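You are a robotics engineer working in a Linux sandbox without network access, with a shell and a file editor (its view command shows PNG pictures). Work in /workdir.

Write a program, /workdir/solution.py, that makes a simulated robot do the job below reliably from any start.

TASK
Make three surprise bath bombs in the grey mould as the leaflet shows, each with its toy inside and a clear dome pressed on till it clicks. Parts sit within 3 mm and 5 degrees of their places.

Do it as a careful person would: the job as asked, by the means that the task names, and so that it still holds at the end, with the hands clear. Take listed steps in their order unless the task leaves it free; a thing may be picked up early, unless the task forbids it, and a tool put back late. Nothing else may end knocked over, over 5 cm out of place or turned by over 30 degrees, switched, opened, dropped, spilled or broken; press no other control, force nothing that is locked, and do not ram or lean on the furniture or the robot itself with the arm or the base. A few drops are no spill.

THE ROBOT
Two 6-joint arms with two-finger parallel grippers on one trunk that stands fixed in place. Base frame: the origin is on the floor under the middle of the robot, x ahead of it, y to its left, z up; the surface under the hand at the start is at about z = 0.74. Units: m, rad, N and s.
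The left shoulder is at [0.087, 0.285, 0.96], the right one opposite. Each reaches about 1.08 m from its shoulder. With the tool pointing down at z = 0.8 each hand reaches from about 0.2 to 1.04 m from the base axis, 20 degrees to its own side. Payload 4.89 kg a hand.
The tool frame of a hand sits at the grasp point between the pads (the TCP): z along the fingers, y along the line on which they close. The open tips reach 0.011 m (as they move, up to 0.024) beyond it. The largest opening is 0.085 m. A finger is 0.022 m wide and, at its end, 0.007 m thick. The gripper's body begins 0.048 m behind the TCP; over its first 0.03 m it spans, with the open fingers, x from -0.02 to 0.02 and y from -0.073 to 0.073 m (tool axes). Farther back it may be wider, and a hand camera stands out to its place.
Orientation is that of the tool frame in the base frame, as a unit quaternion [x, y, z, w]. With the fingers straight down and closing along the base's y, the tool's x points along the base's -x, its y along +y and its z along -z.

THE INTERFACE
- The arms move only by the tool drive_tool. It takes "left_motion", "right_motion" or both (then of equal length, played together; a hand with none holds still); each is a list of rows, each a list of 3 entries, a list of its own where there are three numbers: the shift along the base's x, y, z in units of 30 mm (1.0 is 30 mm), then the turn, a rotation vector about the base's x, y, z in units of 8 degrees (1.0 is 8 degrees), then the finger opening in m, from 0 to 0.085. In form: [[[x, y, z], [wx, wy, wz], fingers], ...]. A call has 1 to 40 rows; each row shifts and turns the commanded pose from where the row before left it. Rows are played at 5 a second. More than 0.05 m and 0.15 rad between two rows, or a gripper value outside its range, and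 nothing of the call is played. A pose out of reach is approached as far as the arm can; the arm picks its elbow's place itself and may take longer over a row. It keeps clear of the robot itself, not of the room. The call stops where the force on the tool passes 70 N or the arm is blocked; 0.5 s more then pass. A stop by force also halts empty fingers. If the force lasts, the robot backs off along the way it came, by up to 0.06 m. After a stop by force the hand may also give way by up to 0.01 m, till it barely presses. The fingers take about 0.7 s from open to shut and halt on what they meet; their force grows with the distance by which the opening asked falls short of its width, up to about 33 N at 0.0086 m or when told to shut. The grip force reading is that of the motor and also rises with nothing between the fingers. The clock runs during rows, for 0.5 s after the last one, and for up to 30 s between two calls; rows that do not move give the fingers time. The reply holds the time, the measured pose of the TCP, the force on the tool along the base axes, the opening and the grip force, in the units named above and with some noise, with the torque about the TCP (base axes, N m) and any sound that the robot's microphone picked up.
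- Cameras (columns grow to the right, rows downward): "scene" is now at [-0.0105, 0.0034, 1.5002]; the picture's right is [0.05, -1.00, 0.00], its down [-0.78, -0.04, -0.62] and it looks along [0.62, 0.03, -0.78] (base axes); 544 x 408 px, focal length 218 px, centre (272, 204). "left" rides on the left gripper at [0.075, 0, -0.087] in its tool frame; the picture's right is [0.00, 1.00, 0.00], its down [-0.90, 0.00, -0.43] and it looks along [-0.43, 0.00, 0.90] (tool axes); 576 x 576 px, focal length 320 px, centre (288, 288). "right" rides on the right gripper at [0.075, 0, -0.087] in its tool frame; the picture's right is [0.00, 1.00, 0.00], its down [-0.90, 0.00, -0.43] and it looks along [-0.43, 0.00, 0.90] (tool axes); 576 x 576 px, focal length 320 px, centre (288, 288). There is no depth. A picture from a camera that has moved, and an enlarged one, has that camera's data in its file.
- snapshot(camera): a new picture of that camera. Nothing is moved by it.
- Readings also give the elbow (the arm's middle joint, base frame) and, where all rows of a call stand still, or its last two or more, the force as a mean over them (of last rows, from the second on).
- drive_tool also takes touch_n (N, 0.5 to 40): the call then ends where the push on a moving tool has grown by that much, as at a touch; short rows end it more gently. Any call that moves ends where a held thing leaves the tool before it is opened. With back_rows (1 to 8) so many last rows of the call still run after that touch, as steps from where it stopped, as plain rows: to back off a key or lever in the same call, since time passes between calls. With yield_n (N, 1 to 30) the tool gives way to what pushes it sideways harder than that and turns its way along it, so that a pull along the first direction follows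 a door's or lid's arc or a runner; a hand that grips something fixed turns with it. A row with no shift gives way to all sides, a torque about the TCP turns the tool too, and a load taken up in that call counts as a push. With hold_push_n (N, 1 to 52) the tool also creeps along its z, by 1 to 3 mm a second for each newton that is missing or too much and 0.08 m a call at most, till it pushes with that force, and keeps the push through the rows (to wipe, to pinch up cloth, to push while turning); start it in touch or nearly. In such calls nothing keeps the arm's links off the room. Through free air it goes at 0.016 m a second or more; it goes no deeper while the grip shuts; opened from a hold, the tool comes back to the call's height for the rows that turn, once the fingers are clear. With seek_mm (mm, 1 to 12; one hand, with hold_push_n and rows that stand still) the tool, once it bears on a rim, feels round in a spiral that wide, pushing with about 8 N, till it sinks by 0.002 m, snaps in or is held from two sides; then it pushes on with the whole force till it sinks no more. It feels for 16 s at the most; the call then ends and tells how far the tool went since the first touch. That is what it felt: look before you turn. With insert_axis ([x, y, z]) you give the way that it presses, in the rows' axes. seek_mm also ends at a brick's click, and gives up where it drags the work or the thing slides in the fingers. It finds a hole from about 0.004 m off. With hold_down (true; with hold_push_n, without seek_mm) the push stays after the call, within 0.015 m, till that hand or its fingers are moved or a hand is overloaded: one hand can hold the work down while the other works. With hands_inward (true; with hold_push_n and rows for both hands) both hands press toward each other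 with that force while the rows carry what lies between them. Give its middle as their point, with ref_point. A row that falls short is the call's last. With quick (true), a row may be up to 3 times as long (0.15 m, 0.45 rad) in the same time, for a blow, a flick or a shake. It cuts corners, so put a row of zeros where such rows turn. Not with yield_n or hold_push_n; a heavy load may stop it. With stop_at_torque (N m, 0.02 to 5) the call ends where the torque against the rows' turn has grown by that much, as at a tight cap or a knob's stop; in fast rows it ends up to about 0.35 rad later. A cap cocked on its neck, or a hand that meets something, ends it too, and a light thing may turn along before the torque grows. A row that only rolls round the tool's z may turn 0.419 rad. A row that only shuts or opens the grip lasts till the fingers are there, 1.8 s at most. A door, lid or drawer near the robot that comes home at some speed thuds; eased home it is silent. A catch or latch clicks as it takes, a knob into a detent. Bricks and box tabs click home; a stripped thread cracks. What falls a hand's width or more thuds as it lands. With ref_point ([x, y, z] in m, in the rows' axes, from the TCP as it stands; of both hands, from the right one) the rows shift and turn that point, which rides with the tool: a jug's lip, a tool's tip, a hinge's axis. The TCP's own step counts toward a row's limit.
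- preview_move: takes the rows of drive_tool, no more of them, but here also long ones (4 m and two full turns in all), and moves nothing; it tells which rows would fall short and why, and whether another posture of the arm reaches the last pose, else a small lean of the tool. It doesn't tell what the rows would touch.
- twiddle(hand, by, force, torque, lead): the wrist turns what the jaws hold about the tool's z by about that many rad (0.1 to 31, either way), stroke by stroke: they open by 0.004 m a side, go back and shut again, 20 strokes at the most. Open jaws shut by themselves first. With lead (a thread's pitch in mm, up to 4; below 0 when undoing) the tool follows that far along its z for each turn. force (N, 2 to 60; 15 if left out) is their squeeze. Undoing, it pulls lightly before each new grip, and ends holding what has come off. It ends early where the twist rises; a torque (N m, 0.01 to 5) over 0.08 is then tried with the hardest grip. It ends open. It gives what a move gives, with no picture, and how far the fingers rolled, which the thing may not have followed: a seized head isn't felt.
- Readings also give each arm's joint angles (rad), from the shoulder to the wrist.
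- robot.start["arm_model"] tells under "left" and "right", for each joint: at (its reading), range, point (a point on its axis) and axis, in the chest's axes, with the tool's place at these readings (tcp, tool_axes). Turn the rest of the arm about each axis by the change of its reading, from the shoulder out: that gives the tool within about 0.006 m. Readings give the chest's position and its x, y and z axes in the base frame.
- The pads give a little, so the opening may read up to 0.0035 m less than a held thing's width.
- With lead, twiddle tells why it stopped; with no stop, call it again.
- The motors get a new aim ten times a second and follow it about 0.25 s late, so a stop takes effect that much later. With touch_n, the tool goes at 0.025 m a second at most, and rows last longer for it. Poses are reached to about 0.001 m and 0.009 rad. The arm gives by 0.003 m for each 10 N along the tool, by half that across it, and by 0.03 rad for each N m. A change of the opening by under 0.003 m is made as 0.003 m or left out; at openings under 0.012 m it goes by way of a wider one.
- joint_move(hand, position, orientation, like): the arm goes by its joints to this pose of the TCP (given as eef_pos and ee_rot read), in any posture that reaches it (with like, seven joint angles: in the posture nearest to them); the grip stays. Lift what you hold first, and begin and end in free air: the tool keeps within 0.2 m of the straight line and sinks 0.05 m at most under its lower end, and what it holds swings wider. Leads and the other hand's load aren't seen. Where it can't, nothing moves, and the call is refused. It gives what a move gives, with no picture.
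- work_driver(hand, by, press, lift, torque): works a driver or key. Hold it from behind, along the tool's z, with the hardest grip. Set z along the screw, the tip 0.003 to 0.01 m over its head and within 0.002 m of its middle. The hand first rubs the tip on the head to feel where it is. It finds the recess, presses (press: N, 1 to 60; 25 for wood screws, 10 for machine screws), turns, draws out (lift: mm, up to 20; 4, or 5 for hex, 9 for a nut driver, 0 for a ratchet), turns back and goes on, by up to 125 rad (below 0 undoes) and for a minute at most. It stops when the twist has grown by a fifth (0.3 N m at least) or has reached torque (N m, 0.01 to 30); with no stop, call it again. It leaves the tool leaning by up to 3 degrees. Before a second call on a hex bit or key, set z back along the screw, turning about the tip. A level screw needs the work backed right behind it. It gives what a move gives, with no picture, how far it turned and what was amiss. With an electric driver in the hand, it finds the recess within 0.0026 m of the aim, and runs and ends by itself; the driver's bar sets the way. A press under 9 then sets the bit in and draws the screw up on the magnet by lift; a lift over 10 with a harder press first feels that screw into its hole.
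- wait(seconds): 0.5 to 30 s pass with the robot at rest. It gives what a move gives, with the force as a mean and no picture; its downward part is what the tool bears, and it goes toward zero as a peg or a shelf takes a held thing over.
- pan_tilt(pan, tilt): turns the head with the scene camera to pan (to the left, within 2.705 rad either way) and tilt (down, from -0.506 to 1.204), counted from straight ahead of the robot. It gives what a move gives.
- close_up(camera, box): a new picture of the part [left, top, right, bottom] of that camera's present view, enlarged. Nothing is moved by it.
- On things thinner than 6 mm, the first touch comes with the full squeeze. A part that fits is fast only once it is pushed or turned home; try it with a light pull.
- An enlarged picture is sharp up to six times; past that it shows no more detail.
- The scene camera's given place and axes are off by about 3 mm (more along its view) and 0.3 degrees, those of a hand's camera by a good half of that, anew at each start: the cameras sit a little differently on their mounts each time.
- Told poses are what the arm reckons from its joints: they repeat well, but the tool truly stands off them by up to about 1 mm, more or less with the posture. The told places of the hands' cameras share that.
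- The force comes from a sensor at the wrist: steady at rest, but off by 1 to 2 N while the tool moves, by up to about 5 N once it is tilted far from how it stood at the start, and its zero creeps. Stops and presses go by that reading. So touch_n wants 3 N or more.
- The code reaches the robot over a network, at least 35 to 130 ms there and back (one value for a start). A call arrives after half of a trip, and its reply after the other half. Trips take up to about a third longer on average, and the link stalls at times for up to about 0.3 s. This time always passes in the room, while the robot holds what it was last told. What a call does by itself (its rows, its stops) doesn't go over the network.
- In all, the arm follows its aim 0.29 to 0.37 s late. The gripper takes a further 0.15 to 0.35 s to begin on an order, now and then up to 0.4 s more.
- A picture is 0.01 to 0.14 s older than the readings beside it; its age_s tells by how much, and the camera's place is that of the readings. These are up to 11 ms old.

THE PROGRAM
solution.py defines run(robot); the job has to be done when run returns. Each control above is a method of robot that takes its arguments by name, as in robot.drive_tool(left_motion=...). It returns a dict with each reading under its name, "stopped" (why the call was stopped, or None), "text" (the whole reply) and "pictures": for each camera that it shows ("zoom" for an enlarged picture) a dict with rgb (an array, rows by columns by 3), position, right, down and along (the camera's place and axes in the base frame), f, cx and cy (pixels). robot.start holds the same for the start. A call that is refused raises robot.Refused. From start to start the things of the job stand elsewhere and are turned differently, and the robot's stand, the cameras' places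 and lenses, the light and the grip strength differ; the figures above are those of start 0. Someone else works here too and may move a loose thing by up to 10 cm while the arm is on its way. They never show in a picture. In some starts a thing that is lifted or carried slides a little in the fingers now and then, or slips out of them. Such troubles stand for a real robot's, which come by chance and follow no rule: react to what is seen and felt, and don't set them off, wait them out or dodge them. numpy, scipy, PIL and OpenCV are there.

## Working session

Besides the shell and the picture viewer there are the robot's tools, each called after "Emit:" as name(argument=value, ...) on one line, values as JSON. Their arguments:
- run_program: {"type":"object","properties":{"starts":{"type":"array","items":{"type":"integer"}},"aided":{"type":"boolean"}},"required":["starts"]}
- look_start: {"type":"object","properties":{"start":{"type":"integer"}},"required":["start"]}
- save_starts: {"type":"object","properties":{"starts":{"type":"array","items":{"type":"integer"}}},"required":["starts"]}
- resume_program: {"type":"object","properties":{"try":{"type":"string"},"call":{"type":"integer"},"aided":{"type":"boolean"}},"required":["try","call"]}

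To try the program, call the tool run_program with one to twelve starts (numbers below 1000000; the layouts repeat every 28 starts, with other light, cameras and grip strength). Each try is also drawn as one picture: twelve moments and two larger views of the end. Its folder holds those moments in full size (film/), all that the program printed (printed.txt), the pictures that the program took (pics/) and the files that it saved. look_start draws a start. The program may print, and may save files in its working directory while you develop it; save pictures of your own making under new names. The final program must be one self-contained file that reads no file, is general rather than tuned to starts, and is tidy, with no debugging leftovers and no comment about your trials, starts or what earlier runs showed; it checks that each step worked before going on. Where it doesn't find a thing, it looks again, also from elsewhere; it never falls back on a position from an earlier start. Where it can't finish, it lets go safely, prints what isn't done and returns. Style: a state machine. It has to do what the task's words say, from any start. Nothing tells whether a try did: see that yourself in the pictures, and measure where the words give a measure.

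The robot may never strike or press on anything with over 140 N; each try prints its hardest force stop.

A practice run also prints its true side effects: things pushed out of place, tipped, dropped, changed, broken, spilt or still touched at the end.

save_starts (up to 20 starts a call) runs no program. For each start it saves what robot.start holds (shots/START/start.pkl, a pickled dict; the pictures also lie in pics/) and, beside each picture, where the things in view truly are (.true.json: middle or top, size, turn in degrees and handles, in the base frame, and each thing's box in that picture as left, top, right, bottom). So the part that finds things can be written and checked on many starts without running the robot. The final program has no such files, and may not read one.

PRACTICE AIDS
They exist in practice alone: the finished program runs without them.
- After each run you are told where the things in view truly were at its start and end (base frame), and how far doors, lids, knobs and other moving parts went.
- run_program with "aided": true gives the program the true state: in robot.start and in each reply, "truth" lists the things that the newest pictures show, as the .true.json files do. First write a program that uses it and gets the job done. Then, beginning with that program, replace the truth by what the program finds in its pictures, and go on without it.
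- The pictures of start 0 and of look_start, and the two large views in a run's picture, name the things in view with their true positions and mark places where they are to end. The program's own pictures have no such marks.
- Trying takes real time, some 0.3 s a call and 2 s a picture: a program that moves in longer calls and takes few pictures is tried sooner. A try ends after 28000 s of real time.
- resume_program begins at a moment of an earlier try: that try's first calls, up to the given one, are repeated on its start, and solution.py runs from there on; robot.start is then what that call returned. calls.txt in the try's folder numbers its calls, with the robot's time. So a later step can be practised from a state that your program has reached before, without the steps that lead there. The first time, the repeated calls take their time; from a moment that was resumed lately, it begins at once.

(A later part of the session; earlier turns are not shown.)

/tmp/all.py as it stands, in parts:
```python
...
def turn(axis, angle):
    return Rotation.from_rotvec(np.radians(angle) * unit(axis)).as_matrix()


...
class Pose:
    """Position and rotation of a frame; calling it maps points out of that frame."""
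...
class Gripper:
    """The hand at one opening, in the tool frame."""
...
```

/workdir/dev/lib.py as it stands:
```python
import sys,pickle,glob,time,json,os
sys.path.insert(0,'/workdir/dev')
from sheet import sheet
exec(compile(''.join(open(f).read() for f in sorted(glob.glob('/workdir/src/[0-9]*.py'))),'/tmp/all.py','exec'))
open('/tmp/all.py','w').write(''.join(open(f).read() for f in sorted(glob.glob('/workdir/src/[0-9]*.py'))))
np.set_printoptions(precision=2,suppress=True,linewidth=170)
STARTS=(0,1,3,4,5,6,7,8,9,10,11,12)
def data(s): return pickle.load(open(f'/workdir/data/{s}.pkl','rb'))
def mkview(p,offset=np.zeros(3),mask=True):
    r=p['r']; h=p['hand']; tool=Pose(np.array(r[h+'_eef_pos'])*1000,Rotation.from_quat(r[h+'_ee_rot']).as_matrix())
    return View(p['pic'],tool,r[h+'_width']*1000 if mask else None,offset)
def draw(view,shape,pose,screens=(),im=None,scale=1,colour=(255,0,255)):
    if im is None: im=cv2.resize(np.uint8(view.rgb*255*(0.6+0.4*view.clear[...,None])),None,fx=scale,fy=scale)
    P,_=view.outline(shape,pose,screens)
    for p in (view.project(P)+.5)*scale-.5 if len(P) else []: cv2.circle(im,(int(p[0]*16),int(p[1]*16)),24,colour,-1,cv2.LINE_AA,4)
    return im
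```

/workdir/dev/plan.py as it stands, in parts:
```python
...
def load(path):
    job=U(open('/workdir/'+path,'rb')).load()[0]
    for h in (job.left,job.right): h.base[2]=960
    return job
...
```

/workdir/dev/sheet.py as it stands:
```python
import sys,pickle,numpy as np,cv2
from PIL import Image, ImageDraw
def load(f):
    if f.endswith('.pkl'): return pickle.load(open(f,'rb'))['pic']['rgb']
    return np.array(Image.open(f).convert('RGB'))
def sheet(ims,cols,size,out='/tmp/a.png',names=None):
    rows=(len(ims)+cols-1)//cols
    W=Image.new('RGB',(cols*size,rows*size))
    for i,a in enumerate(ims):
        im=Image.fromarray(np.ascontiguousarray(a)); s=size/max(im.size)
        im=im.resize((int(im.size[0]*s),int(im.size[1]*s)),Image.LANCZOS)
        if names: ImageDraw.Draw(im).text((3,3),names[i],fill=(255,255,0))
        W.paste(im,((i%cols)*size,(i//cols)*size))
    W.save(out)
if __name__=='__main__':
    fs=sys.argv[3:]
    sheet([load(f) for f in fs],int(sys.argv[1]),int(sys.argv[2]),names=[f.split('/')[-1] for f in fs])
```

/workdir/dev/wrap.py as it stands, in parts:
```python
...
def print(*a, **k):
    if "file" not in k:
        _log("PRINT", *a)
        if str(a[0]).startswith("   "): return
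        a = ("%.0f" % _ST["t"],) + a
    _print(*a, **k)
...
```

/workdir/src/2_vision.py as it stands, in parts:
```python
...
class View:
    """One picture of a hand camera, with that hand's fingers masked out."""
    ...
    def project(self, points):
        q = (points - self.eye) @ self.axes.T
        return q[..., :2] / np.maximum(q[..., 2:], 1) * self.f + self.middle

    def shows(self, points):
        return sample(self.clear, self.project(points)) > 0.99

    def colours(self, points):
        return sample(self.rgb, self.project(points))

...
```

```bash
cd /workdir; python3 -c "
import json;d=json.load(open('shots/112/pics/000_left.true.json'));print(str(d)[:900])"; cat > dev/t_col.py <<'E'
from lib import *
def start(s):
    return pickle.load(open(f'/workdir/shots/{s}/start.pkl','rb'))
def view(st,h):
    tool=Pose(np.array(st[h+'_eef_pos'])*1000,Rotation.from_quat(st[h+'_ee_rot']).as_matrix())
    return View(st['pictures'][h],tool,85)
def truth(s):
    T={}
    for c in ('scene','left','right'):
        d=json.load(open(f'/workdir/shots/{s}/pics/000_{c}.true.json')); d=d if isinstance(d,list) else [v for v in d.values() if isinstance(v,list)][0]
        for t in d: T[t['name'],tuple(t['centre'])]=t
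    return list(T.values())
SHOTS=[s for s in sorted(int(p.split('/')[-1]) for p in glob.glob('/workdir/shots/*')) if s>50]
def hsv(c): return cv2.cvtColor(np.float32(c).reshape(1,1,3),cv2.COLOR_RGB2HSV)[0,0]
if __name__=='__main__':
  rows=[]
  for s in SHOTS:
    st=start(s); T=truth(s)
    for h in ('left','right'):
        v=view(st,h); row={}
        mask=np.zeros(v.clear.shape,np.uint8)
        for c in Gripper(85).in_view: cv2.fillConvexPoly(mask,cv2.convexHull(np.int32(v.project(v.tool(c)))),1)
        mask=cv2.erode(mask,np.ones((15,15)))>0
        px=v.rgb[mask]; px=px[(px.max(1)<0.4)&(px.max(1)>0.05)]; row['pad']=px.mean(0)
        for t in T:
            c=np.array(t['centre'])*1000; R=turn(Z,t.get('yaw',0))
            if 'cup mould' in t['name']: P=np.array([(x,y,2.8) for x in(-115,-40,40,115) for y in (-35,-20,0,20,35)])@R.T+c; k='mould'
            elif t['name'] in('shell board','toy and dome board'): P=np.array([(x,y,3.5) for x in range(-80,81,20) for y in range(-80,81,20)])+c; k='wood'
            else: continue
            ok=v.shows(P)
            if ok.sum()>6 and (k not in row or (k=='wood' and (c[1]>0)==(h=='left'))): row[k]=np.median(v.colours(P)[ok],0)
        rows.append((s,h,row))
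  pickle.dump(rows,open('/tmp/rows.pkl','wb'))
  lr=lambda c:np.log(c[[0,2]]/c[1])
  A=np.array([np.r_[lr(r['pad']),lr(r['mould']),lr(r['wood']),r['pad'][1],r['mould'][1],r['wood'][0]] for s,h,r in rows if 'mould' in r and 'wood' in r])
  np.set_printoptions(precision=3); print(len(A)); print('mean',A.mean(0)); print('sd',A.std(0)); print('min',A.min(0)); print('max',A.max(0)); print(np.corrcoef(A.T).round(2))
  print('mould-pad sd',(A[:,2:4]-A[:,:2]).std(0),'wood-pad',(A[:,4:6]-A[:,:2]).std(0),'wood-mould',(A[:,4:6]-A[:,2:4]).std(0))
  W=np.array([hsv(r['wood']) for s,h,r in rows if 'wood' in r]); print(np.percentile(W,[0,2,10,50,90,98,100],axis=0))
  W=np.array([hsv(r['wood']/r['pad']*r['pad'][1]*0.5) for s,h,r in rows if 'wood' in r]); print(np.percentile(W,[0,2,10,50,90,98,100],axis=0))
E
cd dev; python3 t_col.py
```

```text
{'time_s': 0.0, 'things': [{'name': 'three cup mould', 'centre': [0.651, -0.006, 0.749], 'size': [0.25, 0.092, 0.018], 'yaw': -86.0, 'tilt': 0, 'foot_top_z': [0.74, 0.757], 'box': [0, 139, 120, 227]}, {'name': 'lower shell', 'centre': [0.542, 0.122, 0.754], 'size': [0.048, 0.048, 0.028], 'yaw': -133.0, 'tilt': 0, 'foot_top_z': [0.74, 0.768], 'box': [53, 50, 107, 107]}, {'name': 'tiny toy duck', 'centre': [0.626, -0.146, 0.752], 'size': [0.023, 0.017, 0.021], 'yaw': -80.0, 'tilt': 123, 'foot_top_z': [0.736, 0.767]}, {'name': 'upper shell', 'centre': [0.681, 0.301, 0.759], 'size': [0.048, 0.048, 0.024], 'yaw': -163.0, 'tilt': 0, 'foot_top_z': [0.747, 0.771], 'box': [240, 193, 279, 233]}, {'name': 'lower shell', 'centre': [0.564, 0.36, 0.761], 'size': [0.048, 0.048, 0.028], 'yaw': -87.0, 'tilt': 0, 'foot_top_z': [0.747, 0.775], 'box': [288, 76, 334, 130]}, {'name': 'tiny toy fish', 'centre'
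101
mean [ 0.051 -0.054 -0.003 -0.005  0.138 -0.287  0.124  0.715  0.735]
sd [0.053 0.05  0.036 0.035 0.039 0.044 0.015 0.099 0.105]
min [-0.142 -0.228 -0.137 -0.118  0.001 -0.383  0.097  0.562  0.459]
max [ 0.196  0.083  0.097  0.101  0.243 -0.175  0.195  0.998  0.997]
[[ 1.   -0.74  0.91 -0.7   0.84 -0.56 -0.41 -0.31 -0.02]
 [-0.74  1.   -0.8   0.98 -0.68  0.82  0.25  0.14 -0.06]
 [ 0.91 -0.8   1.   -0.8   0.87 -0.63 -0.24 -0.18  0.1 ]
 [-0.7   0.98 -0.8   1.   -0.69  0.82  0.19  0.11 -0.07]
 [ 0.84 -0.68  0.87 -0.69  1.   -0.58 -0.42 -0.3  -0.03]
 [-0.56  0.82 -0.63  0.82 -0.58  1.    0.19  0.23  0.09]
 [-0.41  0.25 -0.24  0.19 -0.42  0.19  1.    0.78  0.65]
 [-0.31  0.14 -0.18  0.11 -0.3   0.23  0.78  1.    0.84]
 [-0.02 -0.06  0.1  -0.07 -0.03  0.09  0.65  0.84  1.  ]]
mould-pad sd [0.025 0.018] wood-pad [0.029 0.029] wood-mould [0.019 0.025]
[[30.248  0.214  0.459]
 [32.335  0.236  0.517]
 [34.451  0.282  0.597]
 [37.301  0.347  0.73 ]
 [41.533  0.404  0.848]
 [44.136  0.439  0.956]
 [59.704  0.455  0.997]]
[[34.555  0.168  0.207]
 [35.165  0.193  0.246]
 [37.419  0.232  0.284]
 [41.262  0.277  0.348]
 [47.779  0.312  0.418]
 [50.107  0.336  0.471]
 [79.556  0.349  0.498]]
```

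```bash
cd /workdir && wc -l src/*.py && ls dev runs | head -100 && cat src/1_shapes.py
```

```text
  378 src/1_shapes.py
  368 src/2_vision.py
  394 src/3_hand.py
  462 src/4_job.py
 1602 total
dev:
base.py
build.sh
e1.py
e2.py
e3.py
e4.py
e5.py
fit_leaf.py
fit_mould.py
fit_pad.py
fit_rev.py
fit_rev2.py
fit_toy.py
geo.py
lib.py
offs.py
one.py
plan.py
sheet.py
stack.py
stats.py
sub.py
sum.py
t_ball.py
t_chart.py
t_col.py
t_dome.py
t_mould.py
t_pad.py
t_round.py
t_toy.py
t_x.py
toys.pkl
trace.py
wrap.py
zerr.py

runs:
001_start0
003_start0
004_start8
005_start7
006_start7
007_start11
009_start2
010_start0
011_start1
011_start10
011_start11
011_start12
011_start2
011_start3
011_start4
011_start5
011_start6
011_start7
011_start8
011_start9
012_start7
013_start7
014_start7
015_start7
016_start7
017_start7
018_start7
019_start7
020_start7
021_start7
022_start7
023_start1
023_start11
023_start5
023_start8
024_start0
024_start2
024_start3
024_start4
024_start6
025_start6
026_start0
027_start2
028_start32
028_start33
028_start35
028_start37
028_start38
028_start40
028_start41
029_start40
030_start37
031_start56
031_start57
031_start58
031_start59
031_start60
031_start61
031_start62
031_start63
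"""Makes three surprise bath bombs in the grey mould.

The hand cameras find each part by its colour and measure it by fitting its shape to the
edges in close-ups. The left hand sets the shells, the right hand the toys and the domes.
Lengths are in mm and angles in degrees.
"""
from collections import Counter, namedtuple
from functools import cached_property, lru_cache
from itertools import product

import cv2
import numpy as np
from scipy import ndimage
from scipy.spatial.transform import Rotation

TABLE = 740.0
X, Y, Z = np.eye(3)


# ---------------------------------------------------------------- geometry

def norm(v):
    return np.linalg.norm(v, axis=-1)


def unit(v):
    v = np.asarray(v, float)
    return v / (norm(v)[..., None] + 1e-12)


def turn(axis, angle):
    return Rotation.from_rotvec(np.radians(angle) * unit(axis)).as_matrix()


def turn_vector(R):
    return np.degrees(Rotation.from_matrix(R).as_rotvec())


def angle_between(a, b):
    return float(np.degrees(np.arccos(np.clip(unit(a) @ unit(b), -1, 1))))


def swing(a, b):
    """The shortest rotation that takes direction a to direction b."""
    return turn(np.cross(a, b) + 1e-9 * X, angle_between(a, b))


def across(direction):
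    """Two unit vectors that make a right-handed frame with the direction."""
    first = unit(np.cross(direction, (0.31, 0.53, 0.79)))
    return first, np.cross(unit(direction), first)


def wrap(angle):
    return (angle + 180) % 360 - 180


def circle(radius, centre=(0, 0, 0), count=48):
    """Points and tangents of a level circle."""
    a = np.linspace(0, 2 * np.pi, count, endpoint=False)
    out = np.stack([np.cos(a), np.sin(a), 0 * a], 1)
    return centre + radius * out, np.cross(Z, out)


def segment(a, b, count):
    """Points and tangents of a straight line."""
    return np.linspace(a, b, count + 2)[1:-1], np.tile(unit(np.subtract(b, a)), (count, 1))


def rectangle(half_x, half_y, z, count):
    corners = [(sx * half_x, sy * half_y, z) for sx, sy in ((1, 1), (-1, 1), (-1, -1), (1, -1))]
    return joined([segment(corners[i - 1], corners[i], count) for i in range(4)])


def joined(pairs):
    return tuple(np.concatenate(column) for column in zip(*pairs))


def along_loop(corners, step):
    """Evenly spaced points round a closed polygon, with the side that each lies on."""
    corners = np.asarray(corners, float)
    sides = np.roll(corners, -1, 0) - corners
    ends = np.cumsum(norm(sides))
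    s = np.arange(0, ends[-1], step)
    i = np.searchsorted(ends, s, side="right")
    return corners[i] + unit(sides[i]) * (s - ends[i] + norm(sides[i]))[:, None], sides[i]


def box_distance(points, low, high):
    d = np.maximum(np.subtract(low, points), np.subtract(points, high))
    return norm(np.maximum(d, 0)) + np.minimum(d.max(-1), 0)


class Pose:
    """Position and rotation of a frame; calling it maps points out of that frame."""

    def __init__(self, p=(0, 0, 0), R=np.eye(3)):
        self.p, self.R = np.array(p, float), R

    def __call__(self, points):
        return np.asarray(points, float) @ self.R.T + self.p

    def __matmul__(self, other):
        return Pose(self(other.p), self.R @ other.R)

    def local(self, points):
        return (np.asarray(points, float) - self.p) @ self.R

    def inverse(self):
        return Pose(-self.p @ self.R, self.R.T)

    def moved(self, shift):
        return Pose(self.p + shift, self.R)

    def turned(self, R, pivot):
        return Pose(pivot + R @ (self.p - pivot), R @ self.R)

    @property
    def axis(self):
        return self.R[:, 2]

    @property
    def tilt(self):
        return angle_between(self.axis, Z)

    @property
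    def yaw(self):
        level = swing(self.axis, Z) @ self.R
        return float(np.degrees(np.arctan2(level[1, 0], level[0, 0])))


# ---------------------------------------------------------------- shapes
# A shape has its origin at the middle of its foot. outline(eye) gives the points and
# tangents of the edges seen from there, distance(points) how far points lie outside it.

class Round:
    """A body of revolution, given by its section as (radius, height) corners."""

    def __init__(self, section, creases=(), rim=None):
        self.section, self.creases, self.rim = np.array(section, float), creases, rim
        self.radius, self.height = self.section.max(0)
        self.centre = Z * self.height / 2
        self.skin = np.concatenate([circle(r, Z * z, 96)[0] for r, z in section if r > 0])
        self.cloud = self.skin[::4]

    @cached_property
    def _field(self):
        solid = np.zeros((800, 800), np.uint8)
        for side in (1, -1):
            corners = np.round((self.section * (side, 1) + (80, 50)) * 5).astype(np.int32)
            cv2.fillPoly(solid, [corners], 1)
        return (ndimage.distance_transform_edt(1 - solid) - ndimage.distance_transform_edt(solid)) / 5

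    def distance(self, points):
        at = np.stack([points[..., 2] + 50, norm(points[..., :2]) + 80]) * 5
        row, column = np.clip(at + 0.5, 0, 799).astype(int)
        return self._field[row, column]

    def outline(self, eye):
        sight = unit(self.centre - eye)
        rays = self.skin - eye
        flat = rays @ np.transpose(across(sight)) / (rays @ sight)[:, None]
        hull = cv2.convexHull(np.float32(flat * 1000), returnPoints=False)[:, 0]
        points, tangents = along_loop(self.skin[hull], 2.0)
        edges = [(points, unit(tangents))]
        for r, z in self.creases:
            points, tangents = circle(r, Z * z)
            seen = ~shaded(self, points, eye)
            edges.append((points[seen], tangents[seen]))
        if self.rim:
            r, thickness = self.rim
            points, tangents = circle(r, Z * thickness, 60)
            out = unit(np.cross(tangents, points - eye)) * thickness
            edges += [(points + out, tangents), (points - out, tangents)]
        return joined(edges)


class Toy:
    """A figure of ellipsoids (centre, radii, pitch, of the body's colour), paired where y > 0.

    It rests and is gripped like an eight-sided prism that tapers above its shoulder.
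    """

    HALF = np.array([11.5, 8.5])
    SHOULDER, height, radius = 14.0, 21.0, 14.5
    centre = Z * 10
    cloud = np.array([(sx * x * scale, sy * y * scale, z) for z, scale in ((0, 1), (7, 1), (14, 1), (21, 0.6))
                      for x, y in ((11.5, 3.5), (4.8, 8.5)) for sx in (1, -1) for sy in (1, -1)])

    def __init__(self, shift, blobs):
        blobs = [((x + shift, y * side, z), *rest) for (x, y, z), *rest in blobs
                 for side in ((1, -1) if y else (1,))]
        self.centres = np.array([b[0] for b in blobs], float)
        self.squeeze = np.array([turn(Y, b[2]).T / np.array(b[1])[:, None] for b in blobs])
        self.coloured = np.array([b[3] for b in blobs])

    def distance(self, points):
        return np.minimum(box_distance(points, (*-self.HALF, 0), (*self.HALF, self.SHOULDER)),
                          box_distance(points, (-8, -6, 0), (8, 6, self.height)))

    def outline(self, eye):
        edges = []
        for i, (centre, squeeze) in enumerate(zip(self.centres, self.squeeze)):
            stretch, seen_from = np.linalg.inv(squeeze), squeeze @ (eye - centre)
            frame = stretch @ np.transpose([*across(seen_from), unit(seen_from)])
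            lift = 1 / norm(seen_from)
            points, tangents = circle(np.sqrt(1 - lift ** 2), Z * lift, int(8 + 3 * np.linalg.norm(stretch)))
            edges.append((points @ frame.T + centre, unit(tangents @ frame.T), np.full(len(points), i)))
        points, tangents, owner = joined(edges)
        start = (points - self.centres[:, None]) @ self.squeeze.transpose(0, 2, 1)
        way = (eye - points) @ self.squeeze.transpose(0, 2, 1)
        nearest = np.clip(-(start * way).sum(-1) / (way * way).sum(-1), 0, 1)
        covered = norm(start + nearest[..., None] * way) < 1.03
        covered[owner, np.arange(len(owner))] = False
        seen = ~covered.any(0)
        return points[seen], tangents[seen]

    def paint(self, origins, way):
        """Whether parallel rays from these origins meet the body's colour first."""
        start = (origins - self.centres[:, None]) @ self.squeeze.transpose(0, 2, 1)
        way = (self.squeeze @ way)[:, None]
        a, b = (way * way).sum(-1), (start * way).sum(-1)
        root = b * b - a * ((start * start).sum(-1) - 1)
        depth = np.where(root > 0, (-b - np.sqrt(np.abs(root))) / a, np.inf)
        return (root > 0).any(0) & self.coloured[depth.argmin(0)]

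    @cached_property
    def portraits(self):
        """The toy's colour patch from all round: view axes, the patch's middle, the patch."""
        i = np.arange(360) + 0.5
        z, a = 1 - i / 180, i * np.pi * (3 - 5 ** 0.5)
        ways = np.stack([np.sqrt(1 - z * z) * np.cos(a), np.sqrt(1 - z * z) * np.sin(a), z], 1)
        frames, middles, patches = [], [], []
        for way in ways:
            frame = np.transpose([*across(way), way])
            grid = PATCH @ frame.T
            middle = self.centre + grid[self.paint(self.centre + grid, way)].mean(0)
            frames.append(frame)
            middles.append(middle)
            patches.append(soften(self.paint(middle + grid, way)))
        return np.array(frames), np.array(middles), np.array(patches)


class Mould:
    """The plate with three cups; a dot of colour lies before each."""

    HALF, TOP, FLOOR, RING = np.array([125.0, 46.0]), 11.5, 7.5, 17.5
    CUPS = [np.array([x, 6.0, 0.0]) for x in (-80, 0, 80)]
    DOTS = [np.array([x, -35.0, 12.0]) for x in (-80, 0, 80)]
    centre, radius = Z * TOP, 135.0
    _edges = joined([rectangle(*HALF + 0.9, TOP, 30)] + [circle(7.35, dot, 20) for dot in DOTS]
                    + [circle(22.4, cup + Z * 17.5, 40) for cup in CUPS])

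    def outline(self, eye):
        return self._edges

    def distance(self, points):
        r = np.min([norm((points - cup)[..., :2]) for cup in self.CUPS], 0)
        plate = box_distance(points, (*-self.HALF, -20), (*self.HALF, self.TOP))
        ring = box_distance(np.stack([r, points[..., 2]], -1), (22.4, 0), (25.4, self.RING))
        return np.minimum(np.maximum(plate, np.minimum(22.4 - r, points[..., 2] - self.FLOOR)), ring)


class Board:
    HALF, TOP = np.array([100.0, 132.0]), 7.5
    centre, radius = Z * TOP, 166.0

    def outline(self, eye):
        return rectangle(*self.HALF, self.TOP, 30)

    def distance(self, points):
        return box_distance(points, (*-self.HALF, -20), (*self.HALF, self.TOP))


class Gripper:
    """The hand at one opening, in the tool frame."""

    centre = np.zeros(3)

    def __init__(self, opening):
        a, t = opening / 2, tip_reach(opening)
        fingers = [(-11, 11, [(a, t), (a + 7, t), (a + 7, t - 38), (a, t - 38)]),
                   (-9, 9, [(a + 7, t - 6), (a + 14.5, t - 6), (a + 14.5, t - 45), (a + 7, t - 45)]),
                   (-19, 19, [(a, t - 39), (a + 16, t - 38), (min(a + 34, 73), t - 52),
                              (73, -80), (73, -97), (6, -97)])]
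        self.prisms = [(x0, x1, np.multiply(section, (side, 1))) for x0, x1, section in fingers for side in (1, -1)]
        self.prisms += [(x0, x1, [(-y, z0), (y, z0), (y, z1), (-y, z1)]) for x0, x1, y, z0, z1 in (
            (-16, 16, 35, -56, -108),       # palm
            (38, 102, 15, -88, -130),       # camera
            (-55, -27, 18, -90, -130),      # connector
            (-38, 38, 38, -104, -230))]     # body and wrist
        self.opening, self.tip = opening, t

    @property
    def in_view(self):
        """The corners of each piece that the hand's own camera sees."""
        return [np.array([(x, *corner) for x in (x0, x1) for corner in section])
                for x0, x1, section in self.prisms[:7]]

    @cached_property
    def cloud(self):
        points = []
        for i, (x0, x1, section) in enumerate(self.prisms):
            step = 7 if i < 4 else 16
            loop = np.concatenate([section, along_loop(section, step)[0], [np.mean(section, 0)]])
            points += [np.insert(loop, 0, x, 1) for x in np.linspace(x0, x1, 2 + int((x1 - x0) / step))]
        return np.concatenate(points)

    def outline(self, eye):
        """The edges of the two pads that stand out best; their corners are rounded."""
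        edges, t, r = [], self.tip, 4.75
        a = np.linspace(0.1, 1.5, 8)
        for side in (1, -1):
            y = side * (self.opening / 2 + 0.3)
            near = np.array([11 - r + r * np.cos(np.pi / 6), y, t - r / 2])
            edges += [segment((-11, y, t - r), (-11, y, t - 26), 16),
                      segment((r - 11, y, t), (11 - r, y, t), 12),
                      segment(near + Y * side * 0.5, near + Y * side * 6.5, 10),
                      (np.stack([r - 11 - r * np.cos(a), y + 0 * a, t - r + r * np.sin(a)], 1),
                       np.stack([np.sin(a), 0 * a, np.cos(a)], 1))]
        return joined(edges)


def tip_reach(opening):
    """How far the fingertips stand beyond the tool point."""
    return 11 + (np.sqrt(57.15 ** 2 - (opening / 2 - 4.9) ** 2) - 43) * 0.94


@lru_cache(maxsize=None)
def gripper(opening):
    return Gripper(opening)


def shaded(shape, points, eye):
    """Which points the shape hides from the eye, all in the shape's frame."""
    steps = np.geomspace(1, 110, 22)[:, None, None]
    return (shape.distance(points + steps * unit(eye - points)) < -0.35).any(0)


def soften(patch):
    side = int(len(PATCH) ** 0.5)
    return cv2.GaussianBlur(np.float32(patch).reshape(side, side), (0, 0), 0.7).ravel()


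PATCH = np.array([(u, v, 0) for v, u in product(np.linspace(-16, 16, 41), repeat=2)])
BOWL = [(0, 0), (12, 0), (15.5, 2), (17.7, 4), (19.6, 6), (20.9, 8), (22.1, 10), (23, 12),
        (23.45, 14), (24, 16), (24, 24)]
LOWER = Round(BOWL + [(18.5, 24), (17.2, 27.5), (15, 27.5), (15, 12), (0, 12)],
              creases=[(24, 24), (14.9, 27.5), (14.9, 12)])
UPPER = Round([(r, 24 - z) for r, z in BOWL] + [(18.6, 0), (17, 4), (15, 4), (15, 12), (0, 12)],
              creases=[(24, 0), (18.6, 0)])
DOME = Round([(0, 0), (27.55, 0), (28.85, 1.3), (27.35, 2.6), (27.35, 29), (26.7, 35.1), (23.4, 42.2),
              (17.3, 47.7), (8.5, 50.2), (0, 51)], rim=(27.55, 1.3))
DUCK = Toy(-1, [((0, 0, 6), (11, 8.5, 6), 0, True), ((5, 0, 15.5), (5.5, 5.5, 5.5), 0, True),
                ((-8.5, 0, 10.5), (4, 3.5, 2.5), 40, True), ((10.6, 0, 14.6), (3.4, 3, 1.35), 0, False),
                ((8.2, 3.8, 17.3), (1, 1, 1), 0, False)])
FISH = Toy(2, [((1, 0, 9), (9.5, 7.5, 8.5), 0, True), ((0, 0, 17.6), (5.5, 1.5, 3.9), 0, True),
               ((-10.5, 0, 12.55), (4.5, 1.5, 3), 40, True), ((-10.5, 0, 6.6), (4.5, 1.5, 3), -40, True),
               ((-1, 5.1, 1.5), (4, 4, 1.3), 0, True), ((7, 5, 11.5), (1.1, 1.1, 1.1), 0, False)])
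FROG = Toy(-1, [((0, 0, 7), (10, 8.5, 7), 0, True), ((5, 0, 13), (7, 8, 5), 0, True),
                ((-3, 7, 4), (5.5, 2.5, 4), 0, True), ((8, 6, 1.5), (3, 2, 1.5), 0, True),
                ((6, 4.5, 18.3), (2.8, 2.8, 2.8), 0, False), ((7.9, 4.6, 18.4), (1.3, 1.3, 1.3), 0, False)])
MOULD, BOARD = Mould(), Board()


class Thing:
    """Something on the table, with the pose in which it was last seen."""

    def __init__(self, name, shape, colour=None, pose=None):
        self.name, self.shape, self.colour, self.pose = name, shape, colour, pose

    @property
    def centre(self):
        return self.pose(self.shape.centre)

    def distance(self, points):
        return self.shape.distance(self.pose.local(points))
```

```bash
cd /workdir && cat src/2_vision.py
```

```text
# ---------------------------------------------------------------- pictures

# Hue, its tolerance, least and greatest saturation.
COLOURS = {
    "pink": (342, 12, 0.28, 0.68), "blue": (212, 20, 0.28, 0.85), "green": (122, 25, 0.22, 0.62),
    "yellow": (52, 8, 0.38, 0.78), "purple": (272, 25, 0.17, 0.45), "white": (0, 360, -1, 0.17),
    "duck": (50, 14, 0.72, 2), "fish": (24, 11, 0.60, 2), "frog": (120, 28, 0.40, 2),
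    "wood": (38, 14, 0.17, 0.52)}
LOOK_ALIKES = {"frog": ["green"], "green": ["frog"], "duck": ["yellow"], "yellow": ["duck"], "white": [None],
               None: ["pink", "blue", "green", "white", "yellow", "purple"]}
TONE = np.float32([[0.6, 0.6, 0.6], [1.4, -1.4, 0], [0.8, 0.8, -1.6]])

Fit = namedtuple("Fit", "pose support")


def sample(image, pixels):
    flat = np.float32(pixels).reshape(-1, pixels.shape[-2], 2)
    values = cv2.remap(image, flat, None, cv2.INTER_LINEAR, borderMode=cv2.BORDER_REPLICATE)
    return values.reshape(pixels.shape[:-1] + image.shape[2:])


def likeness(rgb, colour):
    """From 0 to 1: how well each pixel matches a named colour."""
    hsv = cv2.cvtColor(rgb.reshape(1, -1, 3), cv2.COLOR_RGB2HSV).reshape(rgb.shape)
    hue, tolerance, least, greatest = COLOURS[colour]
    margins = [(tolerance - np.abs(wrap(hsv[..., 0] - hue))) / 5, (hsv[..., 1] - least) / 0.08,
               (greatest - hsv[..., 1]) / 0.08, (hsv[..., 2] - (0.3 if colour == "white" else 0.09)) / 0.05]
    return np.clip(0.5 + np.min(margins, 0), 0, 1)


class View:
    """One picture of a hand camera, with that hand's fingers masked out."""

    def __init__(self, picture, tool, opening, offset=np.zeros(3)):
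        u, _, vt = np.linalg.svd(np.array([picture[k] for k in ("right", "down", "along")], float))
        self.axes, self.tool = u @ vt, tool
        self.eye = np.array(picture["position"]) * 1000 + tool.R @ offset
        self.f, self.middle = picture["f"], np.array([picture["cx"], picture["cy"]]) - 0.5
        self.rgb = cv2.GaussianBlur(np.float32(picture["rgb"]) / 255, (0, 0), 0.6)
        self.size = np.array(self.rgb.shape[1::-1])
        self.clear = np.zeros(self.rgb.shape[:2], np.float32)
        self.clear[3:-3, 3:-3] = 1
        for corners in Gripper(opening).in_view if opening is not None else ():
            hull = cv2.convexHull(np.int32(self.project(tool(corners))))
            cv2.fillConvexPoly(self.clear, hull, 0)
            cv2.polylines(self.clear, [hull], True, 0, int(2 + self.f / 60))

    def project(self, points):
        q = (points - self.eye) @ self.axes.T
        return q[..., :2] / np.maximum(q[..., 2:], 1) * self.f + self.middle

    def shows(self, points):
        return sample(self.clear, self.project(points)) > 0.99

    def colours(self, points):
        return sample(self.rgb, self.project(points))

    @cached_property
    def tone(self):
        return cv2.GaussianBlur(np.sqrt(self.rgb) @ TONE.T, (0, 0), 0.8)

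    @cached_property
    def least_edge(self):
        """The least change across an edge that stands out from the grain."""
        return max(0.012, 2.2 * float(np.median(norm(self.tone[3::4, ::4] - self.tone[:-3:4, ::4]))))

    def outline(self, shape, pose, screens=()):
        """The shape's visible edge points and their normals, in the base frame."""
        points, tangents = shape.outline(pose.local(self.eye))
        points = pose(points)
        seen = self.shows(points)
        for thing in screens:
            seen &= ~shaded(thing.shape, thing.pose.local(points), thing.pose.local(self.eye))
        return points[seen], unit(np.cross(tangents @ pose.R.T, points - self.eye))[seen]

    def edges(self, points, normals, reach):
        """For each point, the way along its normal to the best edge, and how sure that edge is."""
        pixels = self.project(points)
        per_mm = self.project(points + normals) - pixels
        pixel = 1 / np.median(norm(per_mm))
        reach = max(reach, 2 * pixel)
        step = max(pixel / 2, reach / 30)
        gap, count = int(np.ceil(max(1.2 * pixel, 0.2) / step)), int(reach / step) + 1
        t = np.arange(-count - gap, count + gap + 1) * step
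        line = pixels[:, None] + t[:, None] * per_mm[:, None]
        aside = (per_mm[:, ::-1] * (1, -1) * max(pixel, 0.2))[:, None]
        tones = sum(sample(self.tone, line + k * aside) for k in (-2, -1, 0, 1, 2)) / 5
        change, t = norm(tones[:, 2 * gap:] - tones[:, :-2 * gap]), t[gap + 1:-gap - 1]
        before, at, after = change[:, :-2], change[:, 1:-1], change[:, 2:]
        worth = ((at >= before) & (at > after)) * at / (at + 5 * self.least_edge) * np.exp(-(t / reach) ** 2)
        best = np.arange(len(points)), worth.argmax(1)
        before, at, after = before[best], at[best], after[best]
        offset = t[best[1]] + step * np.clip((before - after) / (2 * (before + after - 2 * at) - 1e-9), -1, 1)
        return offset, np.clip(at / self.least_edge - 0.7, 0, 1) * (worth[best] > 0)

    def slide(self, points, normals, reach):
        """The shift across the line of sight that lays these edge points best on the picture's."""
        middle = points.mean(0)
        step = max(0.5, reach / 20, 0.8 * norm(middle - self.eye) / self.f)
        ticks = np.arange(-reach, reach + step / 2, step)
        shifts = np.array(list(product(ticks, ticks))) @ np.array(across(middle - self.eye))
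        moves = (self.project(middle + shifts) - self.project(middle))[:, None]
        inner, outer = (sample(self.tone, self.project(points + s * step * normals) + moves) for s in (-1, 1))
        change = norm(inner - outer)
        return shifts[(change / (change + 4 * self.least_edge)).mean(1).argmax()]


def triangulate(views, points, guess):
    """The point nearest to the lines from each view's eye through its point."""
    A, b = np.eye(3) * 1e-3, guess * 1e-3
    for view, point in zip(views, points):
        way = unit(point - view.eye)
        flat = np.eye(3) - np.outer(way, way)
        A, b = A + flat, b + flat @ point
    return np.linalg.solve(A, b)


def slide_onto(shape, pose, views, reach, screens=()):
    """Shifts a pose till the shape's outline lies on the edges in each view."""
    centre, used, points = pose(shape.centre), [], []
    for view in views:
        edge, normals = view.outline(shape, pose, screens)
        if len(edge) > 15:
            used.append(view)
            points.append(centre + view.slide(edge[::2], normals[::2], reach))
    return pose.moved(triangulate(used, points, centre) - centre)


def refine(shape, pose, views, slack, reaches=(2.5, 1.5, 1.0, 0.6, 0.6), screens=(), frame=np.eye(3),
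           anchor=None):
    """Fits a shape to the edges in the views.

    slack holds how far it may lie from the anchor pose along and about the frame's axes. The
    fit's support is the share of the outline that lies on an edge.
    """
    anchor, count = anchor or pose, 6 + 3 * len(views)
    spread = np.r_[slack, np.full(count - 6, 0.4 if len(views) > 1 else 1e-3)]
    drift, support = np.zeros((len(views), 3)), 0.0
    for reach in reaches:
        centre, rows, offsets, sureness = pose(shape.centre), [], [], []
        for i, view in enumerate(views):
            points, normals = view.outline(shape, pose.moved(drift[i]), screens)
            if len(points) < 15:
                continue
            offset, sure = view.edges(points, normals, reach)
            row = np.zeros((len(points), count))
            row[:, :3], row[:, 6 + 3 * i:9 + 3 * i] = normals @ frame, normals
            row[:, 3:6] = np.radians(np.cross(points - centre, normals)) @ frame
            rows.append(row)
            offsets.append(offset)
            sureness.append(sure)
        if not rows:
            return Fit(pose, 0.0)
        rows, offsets, sureness = map(np.concatenate, (rows, offsets, sureness))
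        off_anchor = np.r_[(centre - anchor(shape.centre)) @ frame, turn_vector(pose.R @ anchor.R.T) @ frame,
                           drift.ravel()]
        pixel = np.mean([norm(centre - view.eye) / view.f for view in views])
        change = np.zeros(count)
        for scale in np.maximum(reach * np.array([0.6, 0.35, 0.25]), 0.4 * pixel):
            weight = sureness / (1 + ((offsets - rows @ change) / scale) ** 2) * 600 * len(views) / len(rows)
            change = np.linalg.solve(rows.T * weight @ rows + np.diag(spread ** -2.0),
                                     rows.T * weight @ offsets - off_anchor / spread ** 2)
        pose = pose.turned(turn(frame @ change[3:6], norm(change[3:6])), centre).moved(frame @ change[:3])
        drift += change[6:].reshape(-1, 3)
        support = float(np.mean(sureness * (np.abs(offsets - rows @ change) < max(reach / 2, 0.8 * pixel))))
    return Fit(pose, support)


def slide_level(shape, pose, view, reach, screens=()):
    """Shifts a pose at its own height till the shape's outline lies on the edges in a view."""
    centre = pose(shape.centre)
    sight = slide_onto(shape, pose, [view], reach, screens)(shape.centre) - view.eye
    return pose.moved(view.eye + sight * (centre[2] - view.eye[2]) / sight[2] - centre)


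def find_again(thing, view, screens):
    """Fits a thing that should not have moved to a new view."""
    starts = (thing.pose, slide_level(thing.shape, thing.pose, view, 3, screens))
    fits = [refine(thing.shape, start, [view], (2, 2, 0.1, 0.1, 0.1, 0.1), screens=screens) for start in starts]
    return fits[fits[1].support > fits[0].support + 0.03]


def colour_share(thing, pose, views, screens=()):
    """How much of what lies just inside the thing's outline has its colour."""
    shares, centre = [], pose(thing.shape.centre)
    for view in views:
        points, _ = view.outline(thing.shape, pose, screens)
        points = centre + 0.75 * (points - centre)
        if len(points):
            shares += list(likeness(view.colours(points), thing.colour)[view.shows(points)])
    return float(np.mean(shares)) if shares else 0.0


def measure_round(thing, near, views, screens=()):
    """The pose of a shell or dome near a point; one that fits badly upright is tried tipped over."""
    shape, upright = thing.shape, Pose(near - thing.shape.centre)
    best = Fit(upright, 0.0)
    tips = [(tip, bearing) for tip, step in ((0, 360), (25, 60), (180, 360), (90, 30), (140, 60))
            for bearing in range(0, 360, step)]
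    for tip, bearing in tips:
        start = slide_onto(shape, upright.turned(turn(turn(Z, bearing) @ X, tip), near), views, 14, screens)
        for reaches in ((1.5, 1.5, 1, 0.6, 0.6), (4, 3, 2, 1.5, 1, 0.6, 0.6)):
            fit = refine(shape, start, views, (4, 4, 4, 15, 15, 15), reaches, screens)
            if fit.support > best.support + 0.01:
                best = fit
        if best.support > 0.8:
            break
    if thing.colour and colour_share(thing, best.pose, views, screens) < 0.3:
        return Fit(upright, 0.0)
    return best


def toy_patches(thing, view, near):
    """The toy's colour patch in a view at each roll: its middle, the axes and the patches."""
    middle = near
    for size in (1.7, 1.2, 1.2):
        way = unit(middle - view.eye)
        frame = np.transpose([*across(way), way])
        points = middle + size * PATCH @ frame.T
        weights = likeness(view.colours(points), thing.colour) * view.shows(points)
        labels, count = ndimage.label(ndimage.binary_dilation(weights.reshape(41, 41) > 0.5))
        if not count:
            return None
        weights *= labels.ravel() == 1 + np.argmax(ndimage.sum(weights, labels.ravel(), np.arange(count) + 1))
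        middle = weights @ points / weights.sum()
    frames = np.array([frame @ turn(Z, roll) for roll in range(0, 360, 10)])
    patches = likeness(view.colours(middle + PATCH @ frames.transpose(0, 2, 1)), thing.colour)
    return middle, frames, np.array([soften(patch) for patch in patches])


def measure_toy(thing, near, views, screens=()):
    """The pose of a toy that may lie any way up, from its colour patch and then its edges."""
    def fitted(start):
        return refine(shape, start, views, (3, 3, 3, 15, 15, 15), (2, 1.5, 1, 1, 0.6, 0.6), screens)

    shape, first_guess = thing.shape, near
    for _ in range(2):
        seen = [toy_patches(thing, view, near) for view in views]
        if any(s is None for s in seen):
            return Fit(Pose(near - shape.centre), 0.0)
        near = triangulate(views, [s[0] for s in seen], near)
    frames, middles, portraits = shape.portraits
    turns = (seen[0][1][None] @ frames.transpose(0, 2, 1)[:, None]).reshape(-1, 3, 3)
    mismatch, chosen = 0, []
    for _, axes, patches in seen:
        table = (portraits ** 2).sum(1)[:, None] + (patches ** 2).sum(1) - 2 * portraits @ patches.T
        way = (axes[0][:, 2] @ turns @ frames[:, :, 2].T).argmax(1)
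        roll = (np.einsum("nij,nj->ni", turns, frames[way, :, 0]) @ axes[:, :, 0].T).argmax(1)
        mismatch = mismatch + table[way, roll]
        chosen.append(way)
    fits, tried = [], []
    for i in np.argsort(mismatch)[:200]:
        if all(np.trace(turns[i].T @ R) < 2.7 for R in tried) and len(tried) < 4:
            tried.append(turns[i])
            origins = [s[0] - turns[i] @ middles[way[i]] for s, way in zip(seen, chosen)]
            start = Pose(triangulate(views, origins, np.mean(origins, 0)), turns[i])
            fits.append(fitted(start))
    if max(fit.support for fit in fits) < 0.8:
        upright = [Pose(first_guess - shape.centre, turn(Z, yaw)) for yaw in range(0, 360, 20)]
        fits += [fitted(slide_onto(shape, start, views, 8, screens)) for start in upright]
    return max(fits, key=lambda fit: fit.support)


def camera_error(view, opening):
    """Where the camera truly sits, from how it sees its own pads: (offset, support)."""
    hand, fits = Gripper(opening), []
    for depth in (-5, 0, 5):
        start = slide_onto(hand, view.tool.moved(depth * unit(view.tool.p - view.eye)), [view], 6)
        fits.append(refine(hand, start, [view], (4, 4, 4, 0.01, 0.01, 0.01), (2, 1.5, 1, 0.7, 0.7), anchor=view.tool))
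    pose, support = max(fits, key=lambda fit: fit.support)
    return -view.tool.local(pose.p), support


class Chart:
    """Pictures resampled as a map of one level plane, a cell to the millimetre."""

    LOW, HIGH = np.array([330, -660]), np.array([880, 660])
    CELLS = np.stack(np.meshgrid(*map(np.arange, LOW, HIGH), indexing="ij"), -1).astype(np.float32)

    def __init__(self, views, z):
        points = np.insert(self.CELLS, 2, z, -1)
        self.rgb, nearest = np.zeros(points.shape, np.float32), np.full(points.shape[:2], np.inf)
        for view in views:
            pixels, distance = view.project(points), norm(points - view.eye)
            better = (sample(view.clear, pixels) > 0.99) & (distance < np.minimum(nearest, 1.8 * (view.eye[2] - z)))
            self.rgb[better], nearest[better] = sample(view.rgb, pixels)[better], distance[better]
        self.seen = np.float32(np.isfinite(nearest))

    @staticmethod
    def shifted(layer, by):
        """The layer as read at an offset from each cell."""
        return cv2.warpAffine(layer, np.float32([[1, 0, -by[1]], [0, 1, -by[0]]]), layer.shape[::-1])

    def mean_in_ring(self, layer, inner, outer):
        r = np.hypot(*np.ogrid[-outer:outer + 1, -outer:outer + 1])
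        kernel = np.float32((r >= inner) & (r <= outer))
        return cv2.filter2D(layer * self.seen, -1, kernel / kernel.sum(), borderType=cv2.BORDER_CONSTANT)

    def blobs(self, colour, inner, outer):
        """How well each cell is the middle of a spot of that colour and size."""
        layer = likeness(self.rgb, colour)
        around = self.mean_in_ring(layer + 0.6 * (1 - self.seen), outer, outer + 6)
        return self.mean_in_ring(layer, 0, inner) - 1.5 * around

    def rims(self, radius):
        """How well each cell is the middle of a thin, pale ring."""
        pale = np.log(self.rgb[..., 2] + 0.03) - 0.6 * np.log(self.rgb[..., 0] + 0.03)
        inside, total = cv2.erode(self.seen, np.ones((13, 13))), 0
        for bearing in range(0, 180, 15):
            out, along, _ = turn(Z, bearing).T
            line = sum(self.shifted(pale, k * along) for k in (-3, -1, 1, 3)) / 4
            ridge = line - np.maximum(self.shifted(line, 3.5 * out), self.shifted(line, -3.5 * out))
            ridge = np.clip((ridge - 0.01) / 0.05, 0, 1) * inside
            ridge = np.max([self.shifted(ridge, k * out) * (1 - 0.1 * abs(k)) for k in range(-3, 4)], 0)
            total = total + self.shifted(ridge, radius * out) + self.shifted(ridge, -radius * out)
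        return total / 24

    def peaks(self, score, least, spacing, count):
        """The best places of a score, as (score, (x, y))."""
        found, score = [], score.copy()
        while len(found) < count and score.max() > least:
            cell = np.unravel_index(score.argmax(), score.shape)
            found.append((float(score[cell]), self.LOW + np.array(cell, float)))
            cv2.circle(score, (int(cell[1]), int(cell[0])), spacing, -1, -1)
        return found

    def match(self, terms, yaws, allowed):
        """The best level pose for a pattern of (colour, points, weight), and its score."""
        layers = {colour: cv2.blur(likeness(self.rgb, colour) * self.seen, (7, 7))[::3, ::3].copy()
                  for colour, _, _ in terms}
        best = Fit(None, -np.inf)
        for yaw in yaws:
            score = sum(self.shifted(layers[colour], turn(Z, yaw) @ point / 3) * (weight / len(points))
                        for colour, points, weight in terms for point in points)
            score[~allowed[::3, ::3]] = -np.inf
            cell = np.unravel_index(score.argmax(), score.shape)
            if score[cell] > best.support:
                best = Fit(Pose((*(self.LOW + 3 * np.array(cell)), TABLE), turn(Z, yaw)), float(score[cell]))
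        return best


def find_board(chart, views, side):
    terms = [("wood", rectangle(*(BOARD.HALF - 6), 0, 6)[0], 1), ("wood", rectangle(*(BOARD.HALF + 6), 0, 6)[0], -1)]
    pose, score = chart.match(terms, range(-12, 13, 3), side * chart.CELLS[..., 1] > 60)
    return refine(BOARD, pose, views, (5, 5, 0.01, 0.01, 0.01, 4), (6, 4, 3)).pose if score > 0.4 else None


def find_mould(chart, allowed):
    terms = [("white", rectangle(*(MOULD.HALF - 6), 0, 4)[0], 0.4),
             ("white", rectangle(*(MOULD.HALF + 7), 0, 4)[0], -0.4)]
    terms += [(colour, [dot], 0.2) for (colour, _, _), dot in zip(RECIPE, MOULD.DOTS)]
    pose, score = chart.match(terms, range(0, 360, 4), allowed)
    return pose if score > 0.42 else None


def find_leaflet_foot(chart, beyond):
    """The x at which the pale leaflet begins behind the boards."""
    pale = np.median(chart.rgb[:, np.abs(chart.CELLS[0, :, 1]) < 170, 1], 1)
    rise = ndimage.uniform_filter1d(pale, 5)[6:] - ndimage.uniform_filter1d(pale, 5)[:-6]
    x = chart.CELLS[3:-3, 0, 0]
    return float(x[np.argmax(np.where((x > beyond + 5) & (x < beyond + 45), rise, -1))])


# What the leaflet shows for each cup: lower shell (as the dot), toy, upper shell.
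RECIPE = [("pink", "duck", "white"), ("blue", "fish", "yellow"), ("green", "frog", "purple")]
TOYS = {"duck": DUCK, "fish": FISH, "frog": FROG}
TOY_HEADING = -30
```

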